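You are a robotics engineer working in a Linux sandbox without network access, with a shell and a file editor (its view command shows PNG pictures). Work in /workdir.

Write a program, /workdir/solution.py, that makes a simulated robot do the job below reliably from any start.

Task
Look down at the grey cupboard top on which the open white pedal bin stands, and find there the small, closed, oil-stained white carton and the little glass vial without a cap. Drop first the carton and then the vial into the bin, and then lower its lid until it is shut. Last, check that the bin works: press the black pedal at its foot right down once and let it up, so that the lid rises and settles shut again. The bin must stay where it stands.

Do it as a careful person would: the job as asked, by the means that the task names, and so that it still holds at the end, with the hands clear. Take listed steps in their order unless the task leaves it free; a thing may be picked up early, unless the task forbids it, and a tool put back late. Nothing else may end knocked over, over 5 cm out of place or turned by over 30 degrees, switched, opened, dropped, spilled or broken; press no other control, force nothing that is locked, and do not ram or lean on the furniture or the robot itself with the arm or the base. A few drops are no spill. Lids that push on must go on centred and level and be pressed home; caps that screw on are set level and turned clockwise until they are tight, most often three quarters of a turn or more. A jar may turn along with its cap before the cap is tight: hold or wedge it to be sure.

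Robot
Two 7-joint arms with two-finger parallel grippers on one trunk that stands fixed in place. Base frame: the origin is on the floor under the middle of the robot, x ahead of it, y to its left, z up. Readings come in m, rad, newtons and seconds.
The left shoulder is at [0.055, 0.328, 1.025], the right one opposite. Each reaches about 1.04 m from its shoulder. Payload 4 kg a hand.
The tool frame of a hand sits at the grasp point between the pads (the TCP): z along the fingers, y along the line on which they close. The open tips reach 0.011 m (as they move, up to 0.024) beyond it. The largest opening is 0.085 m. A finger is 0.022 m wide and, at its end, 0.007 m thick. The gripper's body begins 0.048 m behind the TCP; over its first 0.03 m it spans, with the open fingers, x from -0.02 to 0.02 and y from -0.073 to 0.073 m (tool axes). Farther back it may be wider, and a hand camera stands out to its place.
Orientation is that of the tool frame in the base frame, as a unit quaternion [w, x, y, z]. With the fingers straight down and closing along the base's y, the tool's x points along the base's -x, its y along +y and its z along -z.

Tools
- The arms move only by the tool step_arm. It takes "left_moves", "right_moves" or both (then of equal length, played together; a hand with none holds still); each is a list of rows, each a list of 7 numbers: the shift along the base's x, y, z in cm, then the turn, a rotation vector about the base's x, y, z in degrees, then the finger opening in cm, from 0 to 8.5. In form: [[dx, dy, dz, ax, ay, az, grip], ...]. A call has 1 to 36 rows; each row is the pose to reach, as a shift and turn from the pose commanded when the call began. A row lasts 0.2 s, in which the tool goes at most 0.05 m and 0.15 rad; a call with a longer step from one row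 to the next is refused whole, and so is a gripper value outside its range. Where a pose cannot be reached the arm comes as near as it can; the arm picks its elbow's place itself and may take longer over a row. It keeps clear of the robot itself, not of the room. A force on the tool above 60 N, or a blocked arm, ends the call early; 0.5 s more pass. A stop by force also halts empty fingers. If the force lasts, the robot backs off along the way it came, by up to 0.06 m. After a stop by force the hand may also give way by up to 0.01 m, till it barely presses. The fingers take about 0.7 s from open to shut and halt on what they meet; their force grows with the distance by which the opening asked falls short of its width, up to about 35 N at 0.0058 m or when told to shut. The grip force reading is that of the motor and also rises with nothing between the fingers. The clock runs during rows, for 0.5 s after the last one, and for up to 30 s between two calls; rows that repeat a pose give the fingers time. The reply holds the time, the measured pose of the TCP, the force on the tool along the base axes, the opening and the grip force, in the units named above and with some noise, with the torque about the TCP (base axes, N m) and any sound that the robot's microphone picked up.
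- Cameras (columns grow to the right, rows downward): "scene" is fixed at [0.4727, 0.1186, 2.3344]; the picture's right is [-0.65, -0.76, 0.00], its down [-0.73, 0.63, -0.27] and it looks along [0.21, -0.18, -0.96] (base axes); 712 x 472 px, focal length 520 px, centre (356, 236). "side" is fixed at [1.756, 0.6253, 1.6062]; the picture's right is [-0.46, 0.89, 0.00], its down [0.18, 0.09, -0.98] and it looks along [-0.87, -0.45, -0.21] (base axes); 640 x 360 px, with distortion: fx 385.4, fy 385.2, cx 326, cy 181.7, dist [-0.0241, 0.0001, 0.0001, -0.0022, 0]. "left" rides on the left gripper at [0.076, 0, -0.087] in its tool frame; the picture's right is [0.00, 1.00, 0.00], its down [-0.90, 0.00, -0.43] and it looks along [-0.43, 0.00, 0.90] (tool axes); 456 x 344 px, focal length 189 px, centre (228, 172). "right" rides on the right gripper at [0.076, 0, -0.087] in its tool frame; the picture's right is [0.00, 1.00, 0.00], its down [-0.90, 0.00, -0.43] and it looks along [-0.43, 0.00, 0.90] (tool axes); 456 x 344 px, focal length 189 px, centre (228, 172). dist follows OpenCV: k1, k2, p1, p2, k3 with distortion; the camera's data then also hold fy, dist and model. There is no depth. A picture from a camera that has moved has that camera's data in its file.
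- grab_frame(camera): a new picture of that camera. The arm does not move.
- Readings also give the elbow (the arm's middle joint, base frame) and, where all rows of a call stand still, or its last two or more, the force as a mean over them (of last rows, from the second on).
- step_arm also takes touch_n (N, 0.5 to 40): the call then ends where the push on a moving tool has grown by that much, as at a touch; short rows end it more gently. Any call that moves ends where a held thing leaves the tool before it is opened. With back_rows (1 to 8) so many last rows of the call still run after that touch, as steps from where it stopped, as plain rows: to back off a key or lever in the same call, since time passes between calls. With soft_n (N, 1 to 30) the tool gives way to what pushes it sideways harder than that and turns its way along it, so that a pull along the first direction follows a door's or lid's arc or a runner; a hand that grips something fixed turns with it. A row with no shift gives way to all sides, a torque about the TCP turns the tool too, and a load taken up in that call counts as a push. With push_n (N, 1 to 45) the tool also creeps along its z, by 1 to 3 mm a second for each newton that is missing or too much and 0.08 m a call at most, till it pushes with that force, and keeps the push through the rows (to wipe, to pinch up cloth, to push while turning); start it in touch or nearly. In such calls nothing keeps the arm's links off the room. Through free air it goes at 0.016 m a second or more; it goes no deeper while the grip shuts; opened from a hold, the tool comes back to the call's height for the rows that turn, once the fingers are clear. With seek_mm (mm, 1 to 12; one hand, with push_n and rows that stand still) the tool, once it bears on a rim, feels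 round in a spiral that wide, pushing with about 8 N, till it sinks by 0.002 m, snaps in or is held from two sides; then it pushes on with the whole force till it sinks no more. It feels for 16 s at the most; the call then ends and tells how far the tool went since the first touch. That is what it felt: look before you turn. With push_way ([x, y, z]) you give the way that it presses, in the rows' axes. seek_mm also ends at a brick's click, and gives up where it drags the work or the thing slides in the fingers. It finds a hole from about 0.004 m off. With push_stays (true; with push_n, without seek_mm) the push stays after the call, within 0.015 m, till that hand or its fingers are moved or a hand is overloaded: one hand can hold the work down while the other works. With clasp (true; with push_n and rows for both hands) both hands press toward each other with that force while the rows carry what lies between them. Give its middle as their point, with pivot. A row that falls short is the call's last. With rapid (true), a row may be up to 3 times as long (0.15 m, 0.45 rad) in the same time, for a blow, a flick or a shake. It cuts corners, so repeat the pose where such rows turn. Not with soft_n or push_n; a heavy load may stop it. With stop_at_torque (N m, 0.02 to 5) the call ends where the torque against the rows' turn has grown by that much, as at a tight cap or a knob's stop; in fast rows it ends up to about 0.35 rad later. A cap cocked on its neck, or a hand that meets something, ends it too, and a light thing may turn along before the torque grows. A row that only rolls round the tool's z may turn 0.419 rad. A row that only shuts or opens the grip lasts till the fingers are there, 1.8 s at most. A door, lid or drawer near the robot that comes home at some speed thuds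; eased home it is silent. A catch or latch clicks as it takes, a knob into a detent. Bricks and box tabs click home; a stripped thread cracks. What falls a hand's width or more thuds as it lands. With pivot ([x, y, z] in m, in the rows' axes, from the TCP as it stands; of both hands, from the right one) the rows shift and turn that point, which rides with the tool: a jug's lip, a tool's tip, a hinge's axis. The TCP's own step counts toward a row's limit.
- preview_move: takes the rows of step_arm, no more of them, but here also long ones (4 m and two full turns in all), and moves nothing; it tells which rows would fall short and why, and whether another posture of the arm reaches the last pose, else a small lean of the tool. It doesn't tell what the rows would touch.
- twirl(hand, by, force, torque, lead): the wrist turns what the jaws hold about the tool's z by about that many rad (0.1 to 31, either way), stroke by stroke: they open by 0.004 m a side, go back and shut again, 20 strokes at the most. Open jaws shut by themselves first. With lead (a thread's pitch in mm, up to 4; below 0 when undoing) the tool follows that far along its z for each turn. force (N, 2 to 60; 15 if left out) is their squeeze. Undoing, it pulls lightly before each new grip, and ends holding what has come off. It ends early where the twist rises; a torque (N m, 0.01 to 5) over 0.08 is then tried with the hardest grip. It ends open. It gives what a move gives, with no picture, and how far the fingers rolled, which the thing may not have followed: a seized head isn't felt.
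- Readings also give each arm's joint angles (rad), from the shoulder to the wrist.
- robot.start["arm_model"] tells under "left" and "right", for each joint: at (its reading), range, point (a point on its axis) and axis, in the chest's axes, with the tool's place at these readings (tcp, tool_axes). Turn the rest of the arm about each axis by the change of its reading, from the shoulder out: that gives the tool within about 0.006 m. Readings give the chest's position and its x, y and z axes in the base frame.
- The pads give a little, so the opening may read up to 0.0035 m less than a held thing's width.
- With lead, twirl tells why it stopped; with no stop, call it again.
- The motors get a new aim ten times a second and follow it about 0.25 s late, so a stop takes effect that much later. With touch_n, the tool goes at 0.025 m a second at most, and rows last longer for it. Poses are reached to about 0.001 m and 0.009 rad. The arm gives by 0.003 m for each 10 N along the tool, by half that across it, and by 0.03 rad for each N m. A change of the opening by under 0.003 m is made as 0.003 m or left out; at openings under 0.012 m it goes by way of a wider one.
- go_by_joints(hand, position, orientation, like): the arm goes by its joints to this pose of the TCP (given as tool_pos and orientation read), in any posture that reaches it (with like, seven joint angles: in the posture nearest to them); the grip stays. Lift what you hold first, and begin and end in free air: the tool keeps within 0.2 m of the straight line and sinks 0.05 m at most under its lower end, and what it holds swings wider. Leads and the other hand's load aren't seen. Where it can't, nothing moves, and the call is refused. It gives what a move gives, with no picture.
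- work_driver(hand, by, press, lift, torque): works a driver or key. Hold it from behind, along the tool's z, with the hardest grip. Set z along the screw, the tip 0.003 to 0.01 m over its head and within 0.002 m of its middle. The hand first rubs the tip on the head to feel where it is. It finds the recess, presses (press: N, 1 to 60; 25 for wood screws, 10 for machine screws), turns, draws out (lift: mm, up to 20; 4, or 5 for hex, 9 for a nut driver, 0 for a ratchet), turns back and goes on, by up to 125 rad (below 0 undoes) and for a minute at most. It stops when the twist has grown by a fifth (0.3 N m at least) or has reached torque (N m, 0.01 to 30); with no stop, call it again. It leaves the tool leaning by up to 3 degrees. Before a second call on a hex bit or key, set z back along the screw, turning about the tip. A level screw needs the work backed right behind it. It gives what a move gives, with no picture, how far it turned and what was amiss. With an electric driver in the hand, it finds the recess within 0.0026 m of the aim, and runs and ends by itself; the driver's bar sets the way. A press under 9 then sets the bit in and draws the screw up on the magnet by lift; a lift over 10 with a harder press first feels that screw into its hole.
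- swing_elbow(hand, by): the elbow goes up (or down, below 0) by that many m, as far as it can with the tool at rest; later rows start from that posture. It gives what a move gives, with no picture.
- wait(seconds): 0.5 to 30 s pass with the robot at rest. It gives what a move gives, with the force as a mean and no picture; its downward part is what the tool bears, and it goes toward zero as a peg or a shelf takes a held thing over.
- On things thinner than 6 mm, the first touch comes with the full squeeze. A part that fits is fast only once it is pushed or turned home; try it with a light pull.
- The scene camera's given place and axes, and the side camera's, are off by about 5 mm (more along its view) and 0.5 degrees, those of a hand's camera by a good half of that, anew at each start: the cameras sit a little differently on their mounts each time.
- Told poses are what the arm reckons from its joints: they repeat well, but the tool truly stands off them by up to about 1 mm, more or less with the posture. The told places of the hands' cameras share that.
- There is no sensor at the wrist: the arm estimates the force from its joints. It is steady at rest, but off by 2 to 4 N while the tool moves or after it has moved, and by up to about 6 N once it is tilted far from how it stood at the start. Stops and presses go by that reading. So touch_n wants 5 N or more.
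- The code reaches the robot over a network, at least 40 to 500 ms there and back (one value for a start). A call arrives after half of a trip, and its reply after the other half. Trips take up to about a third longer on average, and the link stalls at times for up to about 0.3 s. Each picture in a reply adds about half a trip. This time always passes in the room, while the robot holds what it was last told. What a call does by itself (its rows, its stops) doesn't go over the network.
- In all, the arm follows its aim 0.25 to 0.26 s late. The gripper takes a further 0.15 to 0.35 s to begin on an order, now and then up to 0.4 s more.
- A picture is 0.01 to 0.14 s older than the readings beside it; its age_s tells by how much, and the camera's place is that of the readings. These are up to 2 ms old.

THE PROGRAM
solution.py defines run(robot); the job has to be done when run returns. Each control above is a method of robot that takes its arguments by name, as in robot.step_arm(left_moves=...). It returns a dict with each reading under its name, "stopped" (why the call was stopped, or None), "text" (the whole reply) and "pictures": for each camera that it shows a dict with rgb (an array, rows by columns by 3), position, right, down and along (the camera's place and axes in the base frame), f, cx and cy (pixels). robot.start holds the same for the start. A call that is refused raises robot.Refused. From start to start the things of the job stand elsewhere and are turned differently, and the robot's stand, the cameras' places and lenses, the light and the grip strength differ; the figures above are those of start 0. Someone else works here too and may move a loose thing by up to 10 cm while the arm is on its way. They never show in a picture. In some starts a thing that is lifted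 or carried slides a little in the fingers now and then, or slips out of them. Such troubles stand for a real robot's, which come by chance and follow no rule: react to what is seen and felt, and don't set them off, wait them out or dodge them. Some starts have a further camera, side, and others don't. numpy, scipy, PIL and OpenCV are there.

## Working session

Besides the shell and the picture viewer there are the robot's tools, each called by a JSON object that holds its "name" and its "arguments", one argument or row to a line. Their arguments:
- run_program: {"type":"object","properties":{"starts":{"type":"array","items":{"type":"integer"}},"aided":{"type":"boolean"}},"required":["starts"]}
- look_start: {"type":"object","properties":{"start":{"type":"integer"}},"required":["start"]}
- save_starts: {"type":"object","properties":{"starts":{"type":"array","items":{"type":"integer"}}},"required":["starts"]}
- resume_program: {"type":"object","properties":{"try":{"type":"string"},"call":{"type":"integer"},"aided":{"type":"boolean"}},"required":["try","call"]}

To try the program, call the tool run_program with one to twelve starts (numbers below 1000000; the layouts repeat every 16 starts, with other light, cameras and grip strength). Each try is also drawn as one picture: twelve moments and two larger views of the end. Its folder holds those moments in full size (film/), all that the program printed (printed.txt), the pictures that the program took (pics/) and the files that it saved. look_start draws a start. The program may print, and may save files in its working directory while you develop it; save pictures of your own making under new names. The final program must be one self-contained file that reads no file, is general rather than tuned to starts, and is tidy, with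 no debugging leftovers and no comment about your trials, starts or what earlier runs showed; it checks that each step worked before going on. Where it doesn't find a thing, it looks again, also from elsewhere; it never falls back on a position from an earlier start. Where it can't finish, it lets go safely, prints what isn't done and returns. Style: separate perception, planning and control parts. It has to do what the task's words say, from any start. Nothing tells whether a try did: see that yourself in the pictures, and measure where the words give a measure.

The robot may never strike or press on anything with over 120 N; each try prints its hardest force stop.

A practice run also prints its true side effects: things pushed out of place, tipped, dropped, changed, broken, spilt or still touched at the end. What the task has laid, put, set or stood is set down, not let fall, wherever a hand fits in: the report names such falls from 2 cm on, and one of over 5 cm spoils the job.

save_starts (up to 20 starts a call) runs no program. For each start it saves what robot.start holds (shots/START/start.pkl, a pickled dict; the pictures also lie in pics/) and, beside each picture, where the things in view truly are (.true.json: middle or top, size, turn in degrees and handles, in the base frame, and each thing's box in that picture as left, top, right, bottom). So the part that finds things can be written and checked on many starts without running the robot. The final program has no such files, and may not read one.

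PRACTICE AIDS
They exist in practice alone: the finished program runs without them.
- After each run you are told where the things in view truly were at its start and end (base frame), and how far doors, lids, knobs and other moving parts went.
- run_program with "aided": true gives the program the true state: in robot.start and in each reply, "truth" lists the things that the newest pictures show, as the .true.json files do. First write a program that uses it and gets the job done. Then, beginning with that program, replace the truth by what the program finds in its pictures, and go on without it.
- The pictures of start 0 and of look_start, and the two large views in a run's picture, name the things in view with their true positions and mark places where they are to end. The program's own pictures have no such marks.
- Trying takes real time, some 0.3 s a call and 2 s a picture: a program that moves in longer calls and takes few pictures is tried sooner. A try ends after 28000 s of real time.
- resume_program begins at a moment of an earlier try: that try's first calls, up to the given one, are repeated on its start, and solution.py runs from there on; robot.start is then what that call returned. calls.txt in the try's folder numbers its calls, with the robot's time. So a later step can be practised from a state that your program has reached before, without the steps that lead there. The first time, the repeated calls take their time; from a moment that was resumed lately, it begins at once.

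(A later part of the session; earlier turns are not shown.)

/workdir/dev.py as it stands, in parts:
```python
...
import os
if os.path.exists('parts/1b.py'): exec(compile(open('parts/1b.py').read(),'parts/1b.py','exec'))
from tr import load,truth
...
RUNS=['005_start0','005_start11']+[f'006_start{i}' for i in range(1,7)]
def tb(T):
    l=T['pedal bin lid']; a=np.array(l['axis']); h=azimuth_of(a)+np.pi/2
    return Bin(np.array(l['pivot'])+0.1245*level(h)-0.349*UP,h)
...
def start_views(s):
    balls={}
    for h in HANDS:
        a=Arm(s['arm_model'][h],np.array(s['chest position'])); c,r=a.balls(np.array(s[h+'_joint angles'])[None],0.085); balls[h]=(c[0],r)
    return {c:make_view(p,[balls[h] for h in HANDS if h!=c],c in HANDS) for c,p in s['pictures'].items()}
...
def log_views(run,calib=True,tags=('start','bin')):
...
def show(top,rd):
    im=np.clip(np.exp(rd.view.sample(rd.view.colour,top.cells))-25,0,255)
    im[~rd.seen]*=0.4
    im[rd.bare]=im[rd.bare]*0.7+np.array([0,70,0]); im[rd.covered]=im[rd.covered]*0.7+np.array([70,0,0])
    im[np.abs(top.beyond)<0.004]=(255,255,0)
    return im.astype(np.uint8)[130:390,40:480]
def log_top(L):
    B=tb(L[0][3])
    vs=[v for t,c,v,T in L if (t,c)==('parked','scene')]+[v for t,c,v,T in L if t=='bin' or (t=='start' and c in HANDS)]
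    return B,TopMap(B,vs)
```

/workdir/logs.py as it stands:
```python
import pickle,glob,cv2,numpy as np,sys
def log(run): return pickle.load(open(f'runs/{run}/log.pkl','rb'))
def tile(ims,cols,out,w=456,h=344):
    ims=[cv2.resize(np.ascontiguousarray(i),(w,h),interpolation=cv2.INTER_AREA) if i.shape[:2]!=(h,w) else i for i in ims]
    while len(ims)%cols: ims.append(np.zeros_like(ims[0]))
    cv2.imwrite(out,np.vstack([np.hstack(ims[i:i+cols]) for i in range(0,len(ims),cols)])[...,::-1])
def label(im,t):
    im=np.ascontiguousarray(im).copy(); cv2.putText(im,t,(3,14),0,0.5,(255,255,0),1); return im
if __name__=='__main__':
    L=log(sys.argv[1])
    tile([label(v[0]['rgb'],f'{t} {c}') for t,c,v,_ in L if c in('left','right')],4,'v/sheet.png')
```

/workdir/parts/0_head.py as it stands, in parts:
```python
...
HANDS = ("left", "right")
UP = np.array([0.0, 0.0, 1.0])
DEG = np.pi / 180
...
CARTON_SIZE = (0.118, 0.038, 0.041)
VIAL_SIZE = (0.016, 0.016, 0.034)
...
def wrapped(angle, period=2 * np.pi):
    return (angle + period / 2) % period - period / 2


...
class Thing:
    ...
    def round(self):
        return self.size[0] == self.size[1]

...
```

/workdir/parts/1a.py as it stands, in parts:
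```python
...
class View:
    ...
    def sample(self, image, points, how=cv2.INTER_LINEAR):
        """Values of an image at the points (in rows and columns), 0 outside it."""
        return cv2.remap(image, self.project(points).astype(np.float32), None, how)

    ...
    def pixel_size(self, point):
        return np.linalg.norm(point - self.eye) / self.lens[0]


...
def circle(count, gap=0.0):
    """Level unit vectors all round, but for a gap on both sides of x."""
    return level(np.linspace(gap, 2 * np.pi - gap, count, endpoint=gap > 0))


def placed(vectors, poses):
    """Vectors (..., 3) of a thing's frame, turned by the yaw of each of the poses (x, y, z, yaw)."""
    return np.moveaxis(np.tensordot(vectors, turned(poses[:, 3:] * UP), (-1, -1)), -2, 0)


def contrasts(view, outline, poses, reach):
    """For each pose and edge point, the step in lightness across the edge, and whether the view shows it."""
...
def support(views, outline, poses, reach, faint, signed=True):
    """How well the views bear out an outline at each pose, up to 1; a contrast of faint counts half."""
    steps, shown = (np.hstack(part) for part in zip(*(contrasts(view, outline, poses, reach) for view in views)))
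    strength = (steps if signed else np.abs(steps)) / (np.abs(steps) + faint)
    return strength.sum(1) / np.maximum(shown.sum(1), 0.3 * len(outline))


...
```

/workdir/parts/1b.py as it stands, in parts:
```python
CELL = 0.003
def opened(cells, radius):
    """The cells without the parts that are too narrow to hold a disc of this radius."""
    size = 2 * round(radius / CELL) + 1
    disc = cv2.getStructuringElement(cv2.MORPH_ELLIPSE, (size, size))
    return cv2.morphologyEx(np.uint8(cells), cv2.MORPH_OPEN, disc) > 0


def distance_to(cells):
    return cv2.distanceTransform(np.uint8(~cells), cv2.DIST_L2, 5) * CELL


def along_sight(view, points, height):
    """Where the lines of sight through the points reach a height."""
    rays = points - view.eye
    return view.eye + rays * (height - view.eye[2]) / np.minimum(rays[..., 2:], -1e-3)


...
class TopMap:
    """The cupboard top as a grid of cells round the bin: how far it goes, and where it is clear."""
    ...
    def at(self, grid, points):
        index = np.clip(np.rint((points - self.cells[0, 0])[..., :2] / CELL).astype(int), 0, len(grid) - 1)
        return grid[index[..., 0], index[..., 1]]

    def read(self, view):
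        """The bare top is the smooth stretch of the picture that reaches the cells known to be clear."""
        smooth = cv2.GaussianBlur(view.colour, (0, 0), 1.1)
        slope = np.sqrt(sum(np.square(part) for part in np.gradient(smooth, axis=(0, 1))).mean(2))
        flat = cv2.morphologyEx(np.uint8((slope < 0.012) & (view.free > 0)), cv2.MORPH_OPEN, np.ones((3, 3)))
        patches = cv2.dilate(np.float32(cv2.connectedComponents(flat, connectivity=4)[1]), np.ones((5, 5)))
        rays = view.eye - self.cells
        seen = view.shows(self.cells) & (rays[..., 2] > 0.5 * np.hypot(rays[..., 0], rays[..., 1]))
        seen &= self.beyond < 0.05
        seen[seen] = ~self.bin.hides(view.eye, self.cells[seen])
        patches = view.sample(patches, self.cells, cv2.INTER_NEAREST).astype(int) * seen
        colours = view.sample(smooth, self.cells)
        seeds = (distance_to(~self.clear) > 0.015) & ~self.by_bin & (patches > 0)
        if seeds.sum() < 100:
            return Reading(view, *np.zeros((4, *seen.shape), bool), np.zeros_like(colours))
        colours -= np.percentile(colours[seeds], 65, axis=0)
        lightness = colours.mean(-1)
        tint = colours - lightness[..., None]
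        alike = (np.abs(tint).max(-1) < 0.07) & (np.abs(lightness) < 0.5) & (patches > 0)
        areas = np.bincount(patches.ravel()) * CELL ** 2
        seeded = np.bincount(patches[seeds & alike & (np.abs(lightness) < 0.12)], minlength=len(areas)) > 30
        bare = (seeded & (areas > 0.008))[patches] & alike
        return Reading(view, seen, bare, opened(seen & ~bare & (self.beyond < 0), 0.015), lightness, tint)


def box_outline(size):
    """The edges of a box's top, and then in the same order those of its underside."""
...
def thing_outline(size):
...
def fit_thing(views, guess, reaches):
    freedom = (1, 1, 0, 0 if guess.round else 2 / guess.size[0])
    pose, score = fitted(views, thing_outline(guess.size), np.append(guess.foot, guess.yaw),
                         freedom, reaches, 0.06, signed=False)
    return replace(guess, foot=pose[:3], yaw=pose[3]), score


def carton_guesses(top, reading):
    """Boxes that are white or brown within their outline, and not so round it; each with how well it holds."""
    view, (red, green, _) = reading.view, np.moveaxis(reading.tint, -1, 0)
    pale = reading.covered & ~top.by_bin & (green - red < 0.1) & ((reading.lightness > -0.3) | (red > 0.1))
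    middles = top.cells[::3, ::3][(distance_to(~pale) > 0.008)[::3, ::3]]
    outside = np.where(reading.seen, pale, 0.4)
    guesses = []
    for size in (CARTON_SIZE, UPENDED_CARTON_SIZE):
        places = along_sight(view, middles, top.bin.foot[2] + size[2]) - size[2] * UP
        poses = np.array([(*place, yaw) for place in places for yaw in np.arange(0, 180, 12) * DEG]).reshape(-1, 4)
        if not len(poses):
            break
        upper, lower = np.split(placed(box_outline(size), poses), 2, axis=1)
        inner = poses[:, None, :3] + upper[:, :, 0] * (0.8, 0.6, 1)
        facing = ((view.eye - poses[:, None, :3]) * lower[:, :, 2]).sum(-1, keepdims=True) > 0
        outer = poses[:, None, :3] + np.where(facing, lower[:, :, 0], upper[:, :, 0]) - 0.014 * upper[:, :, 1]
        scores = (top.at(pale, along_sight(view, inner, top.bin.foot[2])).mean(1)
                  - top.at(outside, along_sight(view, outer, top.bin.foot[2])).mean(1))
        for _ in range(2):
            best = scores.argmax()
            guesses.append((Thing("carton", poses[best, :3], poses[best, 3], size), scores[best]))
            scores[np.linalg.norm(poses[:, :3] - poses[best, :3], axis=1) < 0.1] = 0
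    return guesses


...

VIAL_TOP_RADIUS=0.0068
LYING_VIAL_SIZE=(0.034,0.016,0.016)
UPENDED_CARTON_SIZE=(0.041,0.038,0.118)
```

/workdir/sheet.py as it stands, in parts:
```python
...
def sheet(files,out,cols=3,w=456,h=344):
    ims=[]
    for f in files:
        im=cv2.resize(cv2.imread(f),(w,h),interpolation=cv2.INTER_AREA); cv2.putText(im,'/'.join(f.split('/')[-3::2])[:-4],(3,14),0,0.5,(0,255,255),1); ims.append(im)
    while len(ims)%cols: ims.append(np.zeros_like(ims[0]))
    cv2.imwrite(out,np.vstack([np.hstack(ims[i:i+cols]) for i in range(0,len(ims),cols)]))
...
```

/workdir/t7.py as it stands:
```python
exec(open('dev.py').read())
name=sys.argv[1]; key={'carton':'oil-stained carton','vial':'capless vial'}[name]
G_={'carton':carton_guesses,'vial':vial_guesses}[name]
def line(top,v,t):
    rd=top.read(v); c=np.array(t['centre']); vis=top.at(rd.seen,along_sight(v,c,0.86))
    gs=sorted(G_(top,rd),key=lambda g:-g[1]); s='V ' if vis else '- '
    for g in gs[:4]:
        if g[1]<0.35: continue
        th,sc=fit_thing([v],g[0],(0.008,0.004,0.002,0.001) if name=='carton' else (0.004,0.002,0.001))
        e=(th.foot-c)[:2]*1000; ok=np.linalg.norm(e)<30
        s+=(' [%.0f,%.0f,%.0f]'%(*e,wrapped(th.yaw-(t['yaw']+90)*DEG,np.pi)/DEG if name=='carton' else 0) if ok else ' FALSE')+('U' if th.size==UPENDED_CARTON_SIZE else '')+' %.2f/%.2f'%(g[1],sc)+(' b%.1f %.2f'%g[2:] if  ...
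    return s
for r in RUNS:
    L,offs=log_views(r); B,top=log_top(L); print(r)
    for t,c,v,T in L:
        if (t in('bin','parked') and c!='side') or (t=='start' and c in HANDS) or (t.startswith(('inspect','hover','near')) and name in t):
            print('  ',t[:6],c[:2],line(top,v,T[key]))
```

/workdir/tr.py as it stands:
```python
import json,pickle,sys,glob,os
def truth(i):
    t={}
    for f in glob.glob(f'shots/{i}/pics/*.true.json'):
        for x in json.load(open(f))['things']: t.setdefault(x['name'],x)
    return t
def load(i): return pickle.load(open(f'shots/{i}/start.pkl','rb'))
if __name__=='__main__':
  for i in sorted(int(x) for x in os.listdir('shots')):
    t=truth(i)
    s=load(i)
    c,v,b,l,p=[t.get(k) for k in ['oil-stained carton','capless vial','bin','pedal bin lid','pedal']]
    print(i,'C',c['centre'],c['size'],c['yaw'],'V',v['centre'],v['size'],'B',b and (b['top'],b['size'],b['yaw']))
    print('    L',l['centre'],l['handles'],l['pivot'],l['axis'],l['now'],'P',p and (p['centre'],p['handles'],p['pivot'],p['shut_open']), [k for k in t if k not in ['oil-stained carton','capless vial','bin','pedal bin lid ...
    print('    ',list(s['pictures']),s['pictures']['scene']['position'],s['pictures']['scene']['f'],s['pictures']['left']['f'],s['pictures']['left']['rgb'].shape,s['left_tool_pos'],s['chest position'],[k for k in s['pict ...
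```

```bash
cd /workdir && python3 t7.py vial
```

```text
005_start0
   start le -  FALSE 7.67/0.46 b0.3 -0.03 FALSE 7.25/0.46 b0.4 0.01 FALSE 6.94/0.22 b0.7 -0.03 FALSE 6.46/0.27 b0.2 0.01
   start ri V  [-1,0,0] 32.40/0.71 b1.0 -0.07 FALSE 20.39/0.50 b0.2 0.01 FALSE 17.19/0.45 b0.1 0.01 FALSE 6.68/0.44 b0.3 0.02
   bin le V  [-4,4,0] 25.26/0.75 b0.9 -0.06 FALSE 20.10/0.62 b0.4 0.02 FALSE 5.72/0.24 b0.2 0.01 FALSE 5.49/0.75 b0.1 0.02
   bin ri -  FALSE 29.69/0.60 b0.4 -0.00 FALSE 7.14/0.38 b0.2 0.02 FALSE 6.78/0.32 b0.3 0.02 FALSE 6.40/0.28 b0.3 0.01
   parked sc V  FALSE 36.30/0.77 b0.4 -0.00 FALSE 34.17/0.71 b0.4 -0.01 FALSE 32.95/0.66 b0.5 0.01 [8,-4,0] 29.09/0.78 b1.0 -0.06
   inspec ri V  FALSE 18.36/0.44 b0.5 0.01 [-1,-0,0] 16.36/0.70 b1.0 -0.07 FALSE 15.34/0.47 b0.3 0.01 FALSE 10.31/0.40 b0.3 0.01
   hover  ri V  [-0,1,0] 18.56/0.72 b1.0 -0.08 FALSE 17.43/0.53 b0.0 0.02 FALSE 13.00/0.51 b0.1 0.01 FALSE 11.98/0.45 b0.0 0.01
   near c ri V  [-0,0,0] 20.00/0.74 b1.0 -0.08 FALSE 12.01/0.43 b0.0 0.01 FALSE 3.15/0.21 b0.5 -0.02
005_start11
   start le - 
   start ri V  FALSE 10.67/0.50 b0.4 0.01 FALSE 5.72/0.41 b0.4 0.01 FALSE 5.15/0.51 b0.3 0.01 FALSE 3.54/0.48 b0.4 0.01
   bin le -  FALSE 9.01/0.57 b0.4 0.01 FALSE 5.68/0.58 b0.0 0.02 FALSE 4.66/0.59 b0.0 0.02 FALSE 4.34/0.54 b0.0 0.02
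   bin ri V  FALSE 4.11/0.57 b0.8 -0.03 FALSE 4.10/0.53 b0.0 0.01 FALSE 3.88/0.58 b0.7 -0.03 FALSE 3.76/0.38 b0.0 0.02
   parked sc V  [4,0,0] 14.52/0.63 b1.0 -0.15 FALSE 10.75/0.60 b0.5 0.01 FALSE 7.08/0.52 b0.0 0.01 FALSE 6.31/0.48 b0.0 0.01
   inspec ri V  [2,0,0] 8.64/0.69 b1.0 -0.14 FALSE 6.55/0.49 b0.1 0.03 FALSE 6.50/0.46 b0.4 0.01 FALSE 4.10/0.40 b0.2 0.03
   hover  ri V  FALSE 14.84/0.65 b0.3 0.02 [2,0,0] 10.77/0.77 b1.0 -0.14 FALSE 10.22/0.46 b0.5 0.00 FALSE 3.77/0.45 b0.0 0.01
   near c ri V  FALSE 11.12/0.49 b0.3 0.00 [1,1,0] 8.83/0.80 b1.0 -0.14
006_start1
   start le -  FALSE 2.10/0.28 b0.5 -0.03
   start ri V  [-3,6,0] 22.46/0.67 b1.0 -0.14 FALSE 16.05/0.59 b0.4 -0.01 FALSE 6.27/0.47 b0.5 -0.01 FALSE 4.43/0.30 b0.0 0.03
   bin le V  [3,-4,0] 27.28/0.70 b1.0 -0.12 [3,11,0] 22.02/0.49 b0.8 -0.16 FALSE 15.32/0.47 b0.2 0.01 FALSE 14.55/0.78 b0.2 0.02
   bin ri V  [2,-5,0] 24.49/0.70 b1.0 -0.14 FALSE 11.26/0.66 b0.4 0.02 FALSE 4.76/0.61 b0.7 -0.03 FALSE 4.20/0.62 b0.7 -0.03
   parked sc V  [-3,-3,0] 27.04/0.83 b0.9 -0.14 FALSE 23.87/0.51 b0.4 0.01 FALSE 22.14/0.70 b0.2 0.02 FALSE 19.91/0.69 b0.0 0.02
   inspec ri V  [1,-2,0] 17.81/0.74 b1.0 -0.15 FALSE 12.02/0.69 b0.5 -0.01 FALSE 4.14/0.38 b0.4 0.00 FALSE 3.72/0.38 b0.1 0.02
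   hover  ri V  [1,-1,0] 15.84/0.79 b1.0 -0.15
   near c ri V  [0,-1,0] 16.42/0.84 b1.0 -0.16 FALSE 2.99/0.36 b0.0 0.02
006_start2
   start le -  FALSE 2.59/0.36 b0.3 0.01
   start ri V  FALSE 20.07/0.53 b0.2 0.02 FALSE 3.40/0.33 b0.4 -0.02 FALSE 2.99/0.50 b0.2 0.01 FALSE 2.74/0.33 b0.0 0.02
   bin le V  [2,-7,0] 13.45/0.65 b1.0 -0.11 FALSE 12.84/0.51 b0.2 0.02 FALSE 4.01/0.67 b0.8 -0.03 FALSE 3.35/0.69 b0.0 0.02
   bin ri -  FALSE 5.79/0.37 b0.3 0.01 FALSE 5.61/0.29 b0.2 0.02 FALSE 5.57/0.30 b0.0 0.03 FALSE 3.88/0.33 b0.1 0.02
   parked sc V  [16,-23,0] 20.38/0.80 b1.0 -0.10 FALSE 17.18/0.60 b0.4 -0.02 FALSE 15.90/0.78 b0.2 0.02 FALSE 5.81/0.45 b0.0 0.03
   inspec ri V  FALSE 30.01/0.40 b0.8 -0.14 [-1,0,0] 18.73/0.70 b1.0 -0.10 FALSE 12.47/0.06 b1.0 -0.12 FALSE 9.39/0.41 b0.5 0.01
   hover  le V  [2,0,0] 10.31/0.75 b1.0 -0.10 FALSE 6.86/0.48 b0.4 0.01
   near c le V  FALSE 9.22/0.50 b0.3 0.02 [1,1,0] 6.85/0.78 b1.0 -0.10
006_start3
   start le -  FALSE 3.90/0.48 b0.4 0.00
   start ri V  [-1,0,0] 12.86/0.75 b0.9 -0.14 FALSE 9.64/0.46 b0.1 0.01 FALSE 8.57/0.42 b0.1 0.02 FALSE 6.38/0.39 b0.0 0.02
   bin le V  FALSE 15.41/0.69 b0.4 -0.01 FALSE 3.69/0.30 b0.2 0.02 FALSE 3.17/0.63 b0.7 -0.03 FALSE 2.99/0.66 b0.8 -0.03
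   bin ri V  [2,1,0] 11.28/0.77 b1.0 -0.14 FALSE 5.02/0.55 b0.0 0.02 FALSE 4.66/0.70 b0.2 0.02 FALSE 3.78/0.70 b0.1 0.03
   parked sc V  [-11,-1,0] 15.21/0.71 b1.0 -0.14 FALSE 10.81/0.48 b0.0 0.02 FALSE 8.73/0.53 b0.0 0.02 FALSE 3.99/0.49 b0.7 -0.03
   inspec ri V  [1,-0,0] 8.07/0.70 b1.0 -0.14 FALSE 5.12/0.51 b0.0 0.02
   hover  ri V  [1,-1,0] 7.32/0.76 b1.0 -0.14 FALSE 5.13/0.47 b0.0 0.03 FALSE 4.13/0.51 b0.0 0.03
   near c ri V  [1,-1,0] 6.30/0.76 b1.0 -0.14 FALSE 3.63/0.44 b0.0 0.03 FALSE 3.54/0.36 b0.0 0.02 FALSE 3.35/0.37 b0.0 0.01
006_start4
   start le -  FALSE 29.78/0.61 b0.0 0.03 FALSE 5.51/0.26 b0.0 0.03 FALSE 2.54/0.14 b0.0 0.02 FALSE 2.41/0.12 b0.0 0.02
   start ri V  [1,-2,0] 9.80/0.78 b1.0 -0.15 FALSE 2.88/0.62 b0.0 0.02
   bin le V  [-5,10,0] 23.64/0.43 b1.0 -0.13 FALSE 6.03/0.25 b0.2 0.02 FALSE 4.46/0.64 b0.8 -0.06 FALSE 3.44/0.32 b0.0 0.03
   bin ri -  FALSE 5.13/0.53 b0.4 0.01 FALSE 4.00/0.33 b0.4 0.01 FALSE 3.83/0.51 b0.4 0.01 FALSE 3.34/0.40 b0.4 0.01
   parked sc V  FALSE 15.19/0.65 b0.0 0.02 FALSE 14.79/0.47 b0.4 0.01 FALSE 14.19/0.32 b0.0 0.03 FALSE 11.52/0.82 b0.7 -0.09
   inspec le V  [-1,-1,0] 14.33/0.66 b1.0 -0.14 FALSE 10.96/0.58 b0.0 0.02
   hover  ri V  [1,0,0] 4.82/0.74 b1.0 -0.14
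   near c ri V  [8,-2,0] 3.96/0.52 b1.0 -0.14
006_start5
   start le -  FALSE 17.59/0.44 b0.5 -0.23 FALSE 6.73/0.28 b0.0 0.02 FALSE 5.73/0.60 b0.2 0.02 FALSE 3.55/0.34 b0.7 -0.03
   start ri -  FALSE 6.21/0.45 b0.5 0.01 FALSE 3.14/0.42 b0.0 0.02 FALSE 2.75/0.42 b0.0 0.02 FALSE 2.49/0.33 b0.0 0.01
   bin le V  [-3,1,0] 30.52/0.74 b0.7 -0.14 FALSE 26.60/0.60 b0.5 0.01 FALSE 8.68/0.64 b0.3 0.01 FALSE 6.74/0.65 b0.4 0.01
   bin ri V  [2,-0,0] 20.54/0.61 b1.0 -0.14 FALSE 4.72/0.31 b0.4 0.01 FALSE 3.28/0.27 b0.4 0.01 FALSE 3.24/0.28 b0.3 0.01
   parked sc V  FALSE 37.33/0.80 b0.4 0.01 FALSE 32.90/0.79 b0.5 0.01 FALSE 30.63/0.70 b0.4 0.01 FALSE 28.09/0.69 b0.4 0.01
   inspec ri V  [-0,1,0] 17.55/0.71 b1.0 -0.14 FALSE 4.45/0.30 b0.1 0.01 FALSE 4.42/0.36 b0.1 0.01 FALSE 3.01/0.28 b0.0 0.02
   hover  ri V  [-0,-0,0] 18.59/0.76 b1.0 -0.14 FALSE 15.24/0.51 b0.1 0.01 FALSE 8.68/0.47 b0.0 0.01 FALSE 7.08/0.46 b0.0 0.01
   near c ri V  [-1,-0,0] 14.76/0.71 b1.0 -0.14 FALSE 10.09/0.68 b0.0 0.00 FALSE 3.31/0.34 b0.0 0.02 FALSE 2.69/0.35 b0.0 0.02
006_start6
   start le -  FALSE 4.12/0.40 b0.4 0.01 FALSE 2.31/0.51 b0.5 -0.02
   start ri V  FALSE 22.83/0.56 b0.0 0.02 FALSE 19.60/0.69 b0.0 0.02 FALSE 7.73/0.75 b0.0 0.01 FALSE 2.83/0.48 b0.4 0.01
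   bin le V  FALSE 26.71/0.62 b0.3 -0.00 [2,-9,0] 22.59/0.69 b0.5 -0.01 [0,21,0] 19.97/0.43 b0.8 -0.04 FALSE 3.67/0.27 b0.2 0.02
   bin ri -  FALSE 7.08/0.45 b0.4 0.00 FALSE 6.26/0.44 b0.4 0.00 FALSE 5.84/0.45 b0.0 0.03 FALSE 4.53/0.47 b0.4 0.01
   parked sc V  FALSE 36.27/0.89 b0.5 -0.01 FALSE 35.52/0.92 b0.4 -0.01 FALSE 22.40/0.52 b0.0 0.02 FALSE 19.49/0.55 b0.4 0.01
   inspec ri V  FALSE 22.64/0.58 b0.0 0.02 FALSE 20.14/0.68 b0.0 0.01 FALSE 18.12/0.55 b0.0 0.03 FALSE 13.59/0.53 b0.0 0.02
   hover  ri V  FALSE 17.13/0.64 b0.0 0.01 FALSE 16.95/0.53 b0.0 0.02 FALSE 6.49/0.24 b0.5 -0.03
   near c ri V  FALSE 20.27/0.33 b0.1 0.01 FALSE 12.60/0.43 b0.0 0.02 FALSE 8.97/0.39 b0.0 0.01 FALSE 6.77/0.61 b0.2 0.01
```

```bash
cd /workdir && python3 - <<'EOF'
s=open('parts/1b.py').read()
a=s.index('def carton_guesses'); b=s.index('VIAL_TOP_RADIUS=')
s=s[:a]+'''def carton_looks(top, reading, size, poses):
    """For each pose, how far the box's top is white or stained, and how far the cupboard round it is bare."""
    view, (red, _, _) = reading.view, np.moveaxis(reading.tint, -1, 0)
    upper, lower = np.split(placed(box_outline(size), poses), 2, axis=1)
    feet, height = poses[:, None, :3], top.bin.foot[2]
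    facing = ((view.eye - feet) * lower[:, :, 2]).sum(-1, keepdims=True) > 0
    outer = along_sight(view, feet + np.where(facing, lower[:, :, 0], upper[:, :, 0]) - 0.016 * upper[:, :, 1], height)
    inner = along_sight(view, feet + upper[:, :, 0] * (0.65, 0.65, 1), height)
    white = (top.at(reading.lightness, inner) > np.median(top.at(reading.lightness, outer), 1)[:, None] + 0.05) \\
        & (np.abs(top.at(reading.tint, inner)).max(-1) < 0.1)
    stained = top.at(red, inner) > 0.08
    room = np.where(reading.bare, 1, np.where(reading.seen & (top.beyond < -0.02), 0, 0.6))
    return (top.at(reading.seen & ~reading.bare, inner) * np.maximum(white, 0.7 * stained)).mean(1) \\
        * top.at(room, outer).mean(1)


def find_cartons(top, reading):
    view, found = reading.view, []
    pale = (distance_to(reading.bare | ~reading.seen | top.by_bin) > 0.008) & (reading.lightness > -0.05)
    middles = top.cells[::3, ::3][pale[::3, ::3]]
    if not len(middles):
        return []
    for size in (CARTON_SIZE, UPENDED_CARTON_SIZE):
        places = along_sight(view, middles, top.bin.foot[2] + size[2]) - size[2] * UP
        poses = np.array([(*place, yaw) for place in places for yaw in np.arange(0, 180, 12) * DEG])
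        scores = carton_looks(top, reading, size, poses) * (top.at(top.beyond, poses) < 0.01)
        best = np.argsort(-scores)[:400]
        poses, scores = poses[best], scores[best] * support([view], box_outline(size), poses[best], 0.006, 0.06, False)
        for _ in range(2):
            pose = poses[scores.argmax()]
            scores[np.linalg.norm(poses[:, :3] - pose[:3], axis=1) < 0.08] = 0
            carton, edges = fit_thing([view], Thing("carton", pose[:3], pose[3], size), (0.006, 0.003, 0.0015))
            pose = np.append(carton.foot, carton.yaw)[None]
            looks = carton_looks(top, reading, size, pose)[0]
            found.append((carton, edges * looks, edges, looks))
    return found


def find_vials(top, reading):
    """Small colourless spots with edges in all directions that lie by themselves on the top."""
    view = reading.view
    if not reading.bare.any():
        return []
    down, right = np.gradient(view.grey)
    damping = (np.hypot(down, right) + 0.03) ** 2
    a, b, c = (cv2.GaussianBlur(view.sample(part / damping, top.cells), (0, 0), 0.007 / CELL)
               for part in (down * down, down * right, right * right))
    spotted = (a + c) / 2 - np.hypot((a - c) / 2, b)
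    spotted /= np.median(spotted[reading.bare]) + 0.004
    alone = (distance_to(reading.covered | top.by_bin) > 0.02) & (distance_to(~reading.seen) > 0.01)
    peaks = (spotted == ndimage.maximum_filter(spotted, 11)) & alone & (top.beyond < 0.01) & (spotted > 2)
    grey = (np.abs(reading.lightness) < 0.35) & (np.abs(reading.tint).max(-1) < 0.07)
    found = []
    for cell, strength in zip(top.cells[peaks], spotted[peaks]):
        around = top.at(grey, cell + 0.028 * circle(24)).mean()
        foot = along_sight(view, cell, cell[2] + VIAL_SIZE[2] / 2) - VIAL_SIZE[2] / 2 * UP
        poses = np.append(foot, 0) + np.array(list(product(np.arange(-0.014, 0.015, 0.002), repeat=2))) @ np.eye(2, 4)
        pose = poses[support([view], thing_outline(VIAL_SIZE), poses, 0.002, 0.06, False).argmax()]
        vial, edges = fit_thing([view], Thing("vial", pose[:3], 0.0, VIAL_SIZE), (0.0015, 0.001))
        st = contrasts(view, thing_outline(VIAL_SIZE)[:20], np.append(vial.foot, 0)[None], 0.002)[0][0]
        u = np.abs(st) / (np.abs(st) + 0.06)
        sm = ndimage.uniform_filter1d(u, 5, mode="wrap")
        sg = ndimage.uniform_filter1d(st / (np.abs(st) + 0.06), 5, mode="wrap")
        found.append((vial, edges * around, edges, around, strength, sm.min(), sg.min(), sg.mean(), top.at(top.beyond, vial.foot)))
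    return found

'''+s[b:]
s=s.replace("opened(seen & ~bare & (self.beyond < 0), 0.015)","opened(seen & ~bare & (self.beyond < -0.03), 0.015)")
open('parts/1b.py','w').write(s)
EOF
cat > t7.py <<'EOF'
exec(open('dev.py').read())
import pickle
name=sys.argv[1]; key={'carton':'oil-stained carton','vial':'capless vial'}[name]
G_={'carton':find_cartons,'vial':find_vials}[name]
rec=[]
def line(tag,top,v,t):
    rd=top.read(v); c=np.array(t['centre']); vis=top.at(rd.seen,along_sight(v,c,0.86))
    gs=sorted(G_(top,rd),key=lambda g:-g[1]); T_=[];F_=[]
    for g in gs:
        e=(g[0].foot-c)[:2]*1000; ok=np.linalg.norm(e)<(12 if 'sc' not in tag else 35) and g[0].size!=UPENDED_CARTON_SIZE
        (T_ if ok else F_).append((np.append(e,wrapped(g[0].yaw-(t['yaw']+90)*DEG,np.pi)/DEG),np.array(g[1:]),g[0].size))
    rec.append((tag,vis,T_,F_))
t0=time.time()
for r in RUNS:
    L,offs=log_views(r); B,top=log_top(L)
    for t,c,v,T in L:
        if (t in('bin','parked') and c!='side') or (t=='start' and c in HANDS) or (t.startswith(('inspect','hover','near')) and name in t):
            line(f'{r[9:]} {t[:4]} {c[:2]}',top,v,T[key])
for i in range(20):
    s=load(i); V=start_views(s); T=truth(i); top=TopMap(tb(T),[V[c] for c in ('scene','left','right')])
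    line(f's{i} star sc',top,V['scene'],T[key])
pickle.dump(rec,open(f'rec_{name}.pkl','wb')); print(time.time()-t0,len(rec))
for kind in ('star le','star ri','bin','sc','insp','hove','near'):
    R=[x for x in rec if kind in x[0]]
    print(kind,'true',' '.join('%.2f'%x[2][0][1][0] if x[2] else 'MISS(%s)'%x[0] for x in R if x[1]))
    print(kind,'false',' '.join('%.2f%s'%(x[3][0][1][0],'U'*(x[3][0][2]==UPENDED_CARTON_SIZE)) for x in R if x[3]))
    print(kind,'err',np.abs([x[2][0][0] for x in R if x[2]]+[np.zeros(3)]).max(0).round(1))
EOF
python3 t7.py carton & python3 t7.py vial > vial.txt; wait; cat vial.txt
```

```text
37.83090615272522 84
star le true 
star le false 0.37 0.29 0.25 0.50 0.45 0.44 0.55
star le err [0. 0. 0.]
star ri true 0.71 MISS(11 star ri) 0.67 0.67 0.75 0.78 0.70
star ri false 0.38 0.27 0.40 0.34 0.37 0.39 0.22 0.59
star ri err [ 6.2  6.  80. ]
bin true 0.75 MISS(11 bin ri) 0.70 0.69 0.65 0.72 0.77 0.67 0.74 0.63 0.74
bin false 0.58 0.68 0.59 0.55 0.77 0.51 0.58 0.48 0.55 0.54 0.59 0.64 0.45 0.55 0.34 0.57
bin err [ 5.8  8.1 80. ]
sc true 0.78 0.63 0.82 0.80 0.71 MISS(4 park sc) 0.71 0.81 0.77 0.82 0.80 0.70 MISS(s4 star sc) 0.72 0.81 MISS(s7 star sc) 0.69 0.75 0.69 0.64 0.73 MISS(s13 star sc) 0.71 0.81 0.72 0.80 MISS(s18 star sc) 0.77
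sc false 0.62 0.53 0.49 0.60 0.50 0.82 0.53 0.66 0.61 0.51 0.59 0.50 0.83 0.56 0.67 0.54 0.47 0.41 0.45 0.45 0.51 0.53 0.41 0.31 0.42 0.52 0.59 0.54
sc err [16.4 23.  90. ]
insp true 0.70 0.69 0.74 0.70 0.70 0.66 0.71 0.65
insp false 0.52 0.33 0.36 0.52 0.26 0.30 0.58
insp err [ 3.   1.7 85. ]
hove true 0.72 0.77 0.79 0.75 0.76 0.74 0.76 0.66
hove false 0.49 0.25 0.33 0.42 0.00 0.30 0.28
hove err [ 2.6  1.4 85. ]
near true 0.74 0.80 0.83 0.78 0.76 0.68 0.71 0.73
near false 0.30 0.26 0.32 0.35 0.19 0.34 0.27
near err [ 1.7  0.8 85. ]Traceback (most recent call last):
  File "/workdir/t7.py", line 18, in <module>
    line(f'{r[9:]} {t[:4]} {c[:2]}',top,v,T[key])
    ~~~~^^^^^^^^^^^^^^^^^^^^^^^^^^^^^^^^^^^^^^^^^
  File "/workdir/t7.py", line 8, in line
    gs=sorted(G_(top,rd),key=lambda g:-g[1]); T_=[];F_=[]
              ~~^^^^^^^^
  File "parts/1b.py", line 134, in find_cartons
    scores = carton_looks(top, reading, size, poses) * (top.at(top.beyond, poses) < 0.01)
                                                        ~~~~~~^^^^^^^^^^^^^^^^^^^
  File "parts/1b.py", line 54, in at
    index = np.clip(np.rint((points - self.cells[0, 0])[..., :2] / CELL).astype(int), 0, len(grid) - 1)
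                             ~~~~~~~^~~~~~~~~~~~~~~~~~
ValueError: operands could not be broadcast together with shapes (1110,4) (3,) 
```

```bash
cd /workdir && sed -i 's/np.rint((points - self.cells\[0, 0\])\[..., :2\] \/ CELL)/np.rint((points[..., :2] - self.cells[0, 0, :2]) \/ CELL)/' parts/1b.py && python3 t7.py carton; python3 - <<'EOF'
import pickle,numpy as np
np.set_printoptions(precision=2,suppress=True,linewidth=200)
R=pickle.load(open('rec_vial.pkl','rb'))
print('score edges around strength min signedmin signedmean beyond')
for kinds in (('insp','hove','near'),('bin','star le','star ri'),('sc',)):
    T=np.array([x[2][0][1] for x in R if x[2] and any(k in x[0] for k in kinds)]); F=np.array([f[1] for x in R if any(k in x[0] for k in kinds) for f in x[3]])
    print(kinds,len(T),len(F)); print(np.percentile(T,[0,10,50],axis=0)); print(np.percentile(F,[50,90,99,100],axis=0))
EOF
```

```text
40.44479727745056 87
star le true 0.50 0.46 0.65 0.70 0.28
star le false 0.29U 0.13U 0.26U 0.28U 0.42U 0.43U 0.14U 0.27U
star le err [3.  6.3 8.3]
star ri true 0.51
star ri false 0.21 0.32U 0.10 0.26U 0.18 0.32U 0.44U 0.24U
star ri err [1.5 2.  1.6]
bin true 0.54 0.69 0.38 0.64 0.63 0.66 0.66 0.57
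bin false 0.21U 0.59U 0.37U 0.50U 0.23U 0.40U 0.27 0.32U 0.24U 0.40U 0.33U 0.55U 0.08 0.54U 0.24 0.50U
bin err [5.4 6.1 2.6]
sc true 0.62 0.57 0.59 0.40 0.38 MISS(4 park sc) 0.47 0.38 0.59 0.62 0.52 0.39 MISS(s4 star sc) 0.44 0.41 0.54 0.74 0.50 0.60 0.75 0.50 0.64 0.56 0.58 0.42
sc false 0.47U 0.46U 0.42 0.32U 0.44U 0.45U 0.47U 0.41U 0.50U 0.42 0.32U 0.49U 0.44U 0.47U 0.41U 0.49U 0.35 0.40U 0.46U 0.47U 0.45U 0.55U 0.29 0.46U 0.48U 0.35 0.46U 0.45U
sc err [17.  23.2  3.6]
insp true 0.71 0.71 0.87 0.56 0.78 0.85 0.77 0.85 0.73
insp false 0.33U 0.37U 0.36U 0.28U 0.36U 0.32U 0.37U 0.35U 0.36U
insp err [2.4 1.8 0.9]
hove true 0.79 0.66 0.78 0.52 0.68 0.82 0.64 0.86 0.80
hove false 0.31U 0.26U 0.29U 0.26U 0.33U 0.30U 0.27U 0.29U 0.31U
hove err [1.2 1.8 0.7]
near true 0.72 0.65 0.84 0.71 0.82 0.82 0.78 0.87 0.83
near false 0.18U 0.48 0.20U 0.22U 0.21 0.21U 0.15U 0.19U 0.18U
near err [2.5 1.5 1.4]
score edges around strength min signedmin signedmean beyond
('insp', 'hove', 'near') 24 90
[[ 0.65  0.65  1.    3.96  0.43  0.1   0.57 -0.15]
 [ 0.66  0.66  1.    6.46  0.58  0.58  0.73 -0.15]
 [ 0.73  0.73  1.   14.55  0.73  0.73  0.8  -0.14]]
[[ 0.25  0.5   0.46  6.46  0.21 -0.83 -0.19 -0.01]
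 [ 0.36  0.64  1.   15.4   0.54 -0.13  0.27  0.01]
 [ 0.53  0.7   1.   37.16  0.64  0.07  0.55  0.01]
 [ 0.58  0.78  1.   40.04  0.65  0.46  0.6   0.02]]
('bin', 'star le', 'star ri') 16 279
[[ 0.63  0.63  1.    9.8   0.42 -0.81 -0.76 -0.16]
 [ 0.66  0.66  1.   12.07  0.6  -0.16  0.32 -0.15]
 [ 0.7   0.7   1.   21.02  0.66  0.65  0.72 -0.14]]
[[ 0.3   0.57  0.54  3.56  0.44 -0.74 -0.03 -0.02]
 [ 0.53  0.7   1.   17.27  0.7   0.    0.38  0.01]
 [ 0.66  0.78  1.   32.95  0.77  0.29  0.65  0.02]
 [ 0.77  0.84  1.   51.48  0.79  0.58  0.7   0.02]]
('sc',) 23 498
[[ 0.63  0.63  1.    7.19  0.55 -0.07  0.47 -0.2 ]
 [ 0.69  0.69  1.    9.69  0.64  0.64  0.71 -0.15]
 [ 0.75  0.75  1.   20.38  0.75  0.75  0.8  -0.11]]
[[ 0.29  0.49  0.56  4.27  0.24 -0.7  -0.1  -0.01]
 [ 0.49  0.67  1.   19.61  0.62  0.14  0.53  0.01]
 [ 0.61  0.83  1.   35.74  0.82  0.46  0.71  0.02]
 [ 0.83  0.92  1.   39.21  0.91  0.82  0.87  0.03]]
```

```bash
cd /workdir && python3 - <<'EOF'
s=open('parts/1b.py').read()
s=s.replace("""    outer = along_sight(view, feet + np.where(facing, lower[:, :, 0], upper[:, :, 0]) - 0.016 * upper[:, :, 1], height)
""","""    margin = 0.01 + 4 * view.pixel_size(poses[0, :3])
    outer = along_sight(view, feet + np.where(facing, lower[:, :, 0], upper[:, :, 0]) - margin * upper[:, :, 1], height)
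""")
s=s.replace("for size in (CARTON_SIZE, UPENDED_CARTON_SIZE):","for size, odds in ((CARTON_SIZE, 1), (UPENDED_CARTON_SIZE, 0.7)):").replace("found.append((carton, edges * looks, edges, looks))","found.append((carton, odds * edges * looks, edges, looks))")
a=s.index("    found = []\n    for cell, strength"); b=s.index('VIAL_TOP_RADIUS=')
s=s[:a]+'''    found = []
    for cell in top.cells[peaks]:
        among_grey = top.at(grey, cell + 0.028 * circle(24)).mean()
        if among_grey < 0.6:
            continue
        isolation = 1 - top.at(a + c, cell + 0.042 * circle(24)).max() / top.at(a + c, cell)
        foot = along_sight(view, cell, cell[2] + VIAL_SIZE[2] / 2) - VIAL_SIZE[2] / 2 * UP
        poses = np.append(foot, 0) + np.array(list(product(np.arange(-0.014, 0.015, 0.002), repeat=2))) @ np.eye(2, 4)
        scores = sum(support([view], thing_outline(VIAL_SIZE), poses, 0.002, 0.06, signed) for signed in (False, True))
        vial, edges = fit_thing([view], Thing("vial", poses[scores.argmax(), :3], 0.0, VIAL_SIZE), (0.0015, 0.001))
        steps = contrasts(view, thing_outline(VIAL_SIZE)[:20], np.append(vial.foot, 0)[None], 0.002)[0][0]
        bright = ndimage.uniform_filter1d(steps / (np.abs(steps) + 0.06), 5, mode="wrap")
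        found.append((vial, among_grey * max(edges * isolation, (bright.min() + bright.mean()) / 2), edges, isolation, bright.min(), bright.mean(), top.at(spotted, cell), top.at(top.beyond, cell)))
    return found

'''+s[b:]
open('parts/1b.py','w').write(s)
EOF
python3 t7.py carton > c.txt & python3 t7.py vial > vial.txt; wait; cat c.txt vial.txt; cat > t8.py <<'EOF'
exec(open('dev.py').read())
ims=[]
for i in (4,7,13,18):
    s=load(i); V=start_views(s); T=truth(i); top=TopMap(tb(T),[V[c] for c in ('scene','left','right')]); im=show(top,top.read(V['scene'])).copy()
    for k in ('capless vial','oil-stained carton'):
        c=(along_sight(V['scene'],np.array(T[k]['centre']),0.86)-top.cells[0,0])/CELL
        cv2.circle(im,(int(c[1]-40),int(c[0]-130)),14,(0,0,255),1)
    ims.append(im)
tile(ims,2,'v/sheet.png',660,390)
EOF
python3 t8.py
```

```text
50.48399877548218 87
star le true 0.64 0.58 0.68 0.70 0.32
star le false 0.21U 0.12 0.16U 0.21U 0.28U 0.29U 0.11U 0.20U
star le err [3.  6.3 8.3]
star ri true 0.70
star ri false 0.18 0.27 0.10 0.26 0.14 0.16 0.27U 0.21
star ri err [0.6 1.9 1.6]
bin true 0.83 0.81 0.56 0.73 0.73 0.74 0.77 0.73
bin false 0.16U 0.41U 0.28U 0.35U 0.24 0.35 0.25 0.41 0.21U 0.34U 0.23 0.38U 0.09 0.38U 0.24 0.34U
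bin err [6.3 6.1 2.4]
sc true 0.86 0.85 0.68 0.64 0.69 MISS(4 park sc) 0.66 0.89 0.86 0.68 0.62 0.70 MISS(s4 star sc) 0.55 0.89 0.66 0.82 0.70 0.82 0.81 0.56 0.86 0.73 0.52 0.63
sc false 0.35U 0.32U 0.42 0.25U 0.31U 0.45 0.31U 0.35U 0.35U 0.42 0.25U 0.34U 0.45 0.33U 0.35U 0.34U 0.38 0.41 0.32U 0.35 0.40U 0.38U 0.40 0.32U 0.33U 0.35U 0.31 0.35U
sc err [16.4 23.2  3.4]
insp true 0.73 0.71 0.87 0.56 0.78 0.85 0.77 0.85 0.73
insp false 0.23U 0.26U 0.26U 0.20U 0.25U 0.24U 0.26U 0.24U 0.25U
insp err [2.4 1.8 0.9]
hove true 0.79 0.66 0.78 0.52 0.68 0.82 0.64 0.86 0.80
hove false 0.20U 0.18U 0.20U 0.18U 0.23U 0.21U 0.19U 0.15U 0.22U
hove err [1.1 1.8 0.7]
near true 0.72 0.66 0.85 0.71 0.82 0.76 0.72 0.87 0.83
near false 0.11U 0.48 0.15U 0.14 0.21 0.15U 0.09U 0.12U 0.13U
near err [1.7 1.5 0.9]
43.867390871047974 84
star le true 
star le false 0.22 0.11 0.23 -0.33 0.22 0.14
star le err [0. 0. 0.]
star ri true 0.67 MISS(11 star ri) MISS(1 star ri) 0.55 0.80 0.83 0.76
star ri false 0.17 0.45 0.19 0.24 0.20 0.11
star ri err [ 6.2  1.8 80. ]
bin true 0.77 MISS(11 bin ri) 0.69 0.65 0.66 0.67 0.81 0.65 0.76 0.56 0.74
bin false 0.26 0.18 -0.28 0.31 0.29 0.36 -0.29 0.01 0.32 0.15 0.19 0.34 0.29 -0.30 0.35
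bin err [ 4.2  6.3 80. ]
sc true 0.80 0.55 0.83 0.78 0.76 MISS(4 park sc) 0.72 0.79 0.79 0.83 0.79 0.76 MISS(s4 star sc) 0.72 0.80 MISS(s7 star sc) 0.68 0.77 0.69 0.58 0.75 MISS(s13 star sc) 0.77 0.84 0.75 0.81 MISS(s18 star sc) 0.79
sc false 0.38 0.29 0.27 0.44 0.32 0.83 0.21 0.36 0.38 0.27 0.47 0.35 0.84 0.27 0.37 0.39 0.22 0.25 0.33 0.24 0.34 0.42 0.21 0.11 0.29 0.15 0.52 0.39
sc err [16. 23. 90.]
insp true 0.73 0.71 0.73 0.76 0.78 0.74 0.75 0.72
insp false 0.16 0.18 0.52 0.42
insp err [ 3.   1.7 85. ]
hove true 0.67 0.80 0.80 0.80 0.79 0.80 0.84 0.72
hove false 0.10 0.27 0.09
hove err [ 2.6  1.4 85. ]
near true 0.74 0.80 0.78 0.81 0.69 0.49 0.65 0.71
near false 0.11 -0.10 0.10
near err [ 1.7  0.8 85. ]
```

View /workdir/v/sheet.png

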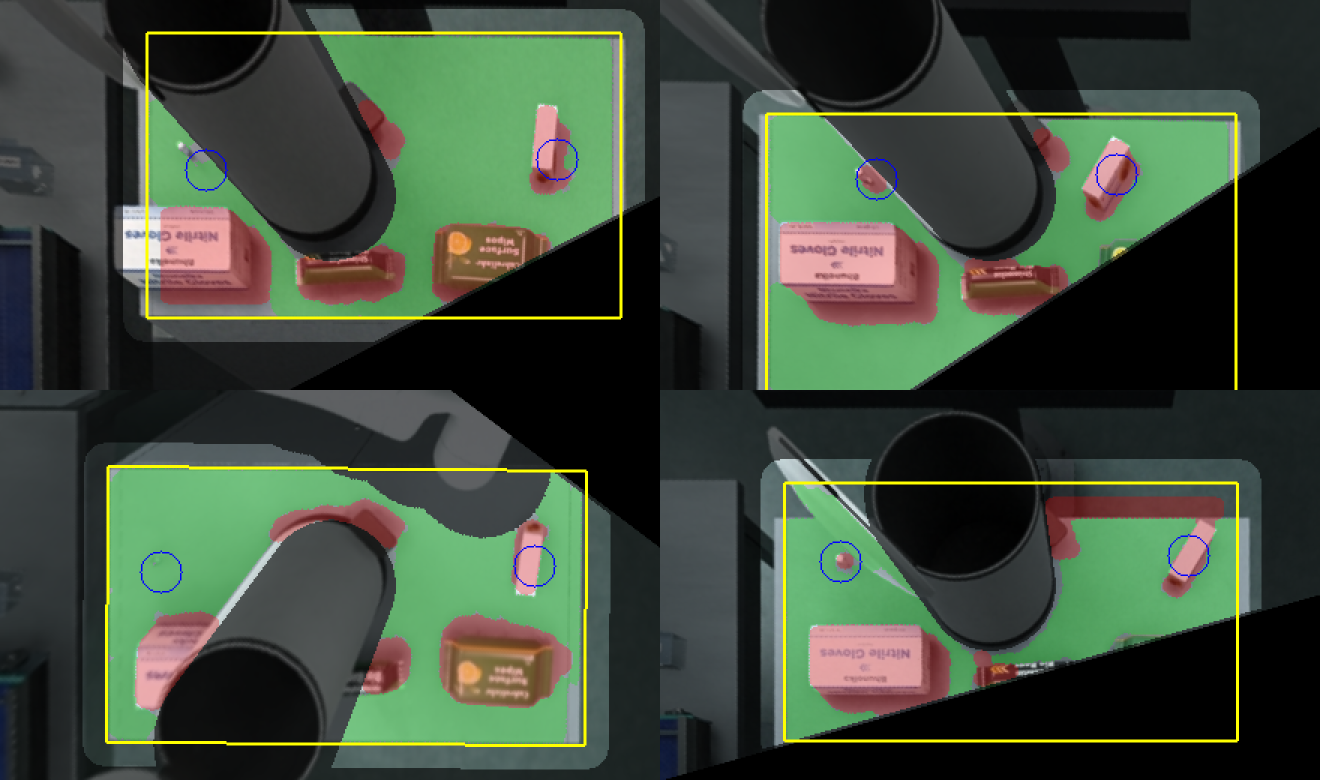

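```bash
cd /workdir && cat > t9.py <<'EOF'
exec(open('dev.py').read())
A=[];Bv=[]
for r in RUNS:
    L,offs=log_views(r); B=tb(L[0][3])
    st=np.arange(-0.11,0.11,0.001); cells=B.foot+np.stack(np.meshgrid(st,st,[0.04],indexing='ij'),-1)[:,:,0]
    for t,c,v,T in L:
        if t.startswith('inside'):
            im=np.clip((np.exp(v.sample(v.colour,cells))-25)*2,0,255).astype(np.uint8)
            (A if 'carton' in t else Bv).append(label(im,c))
tile(A+Bv,8,'v/sheet.png',220,220)
EOF
python3 t9.py
```

```text
(no output)
```

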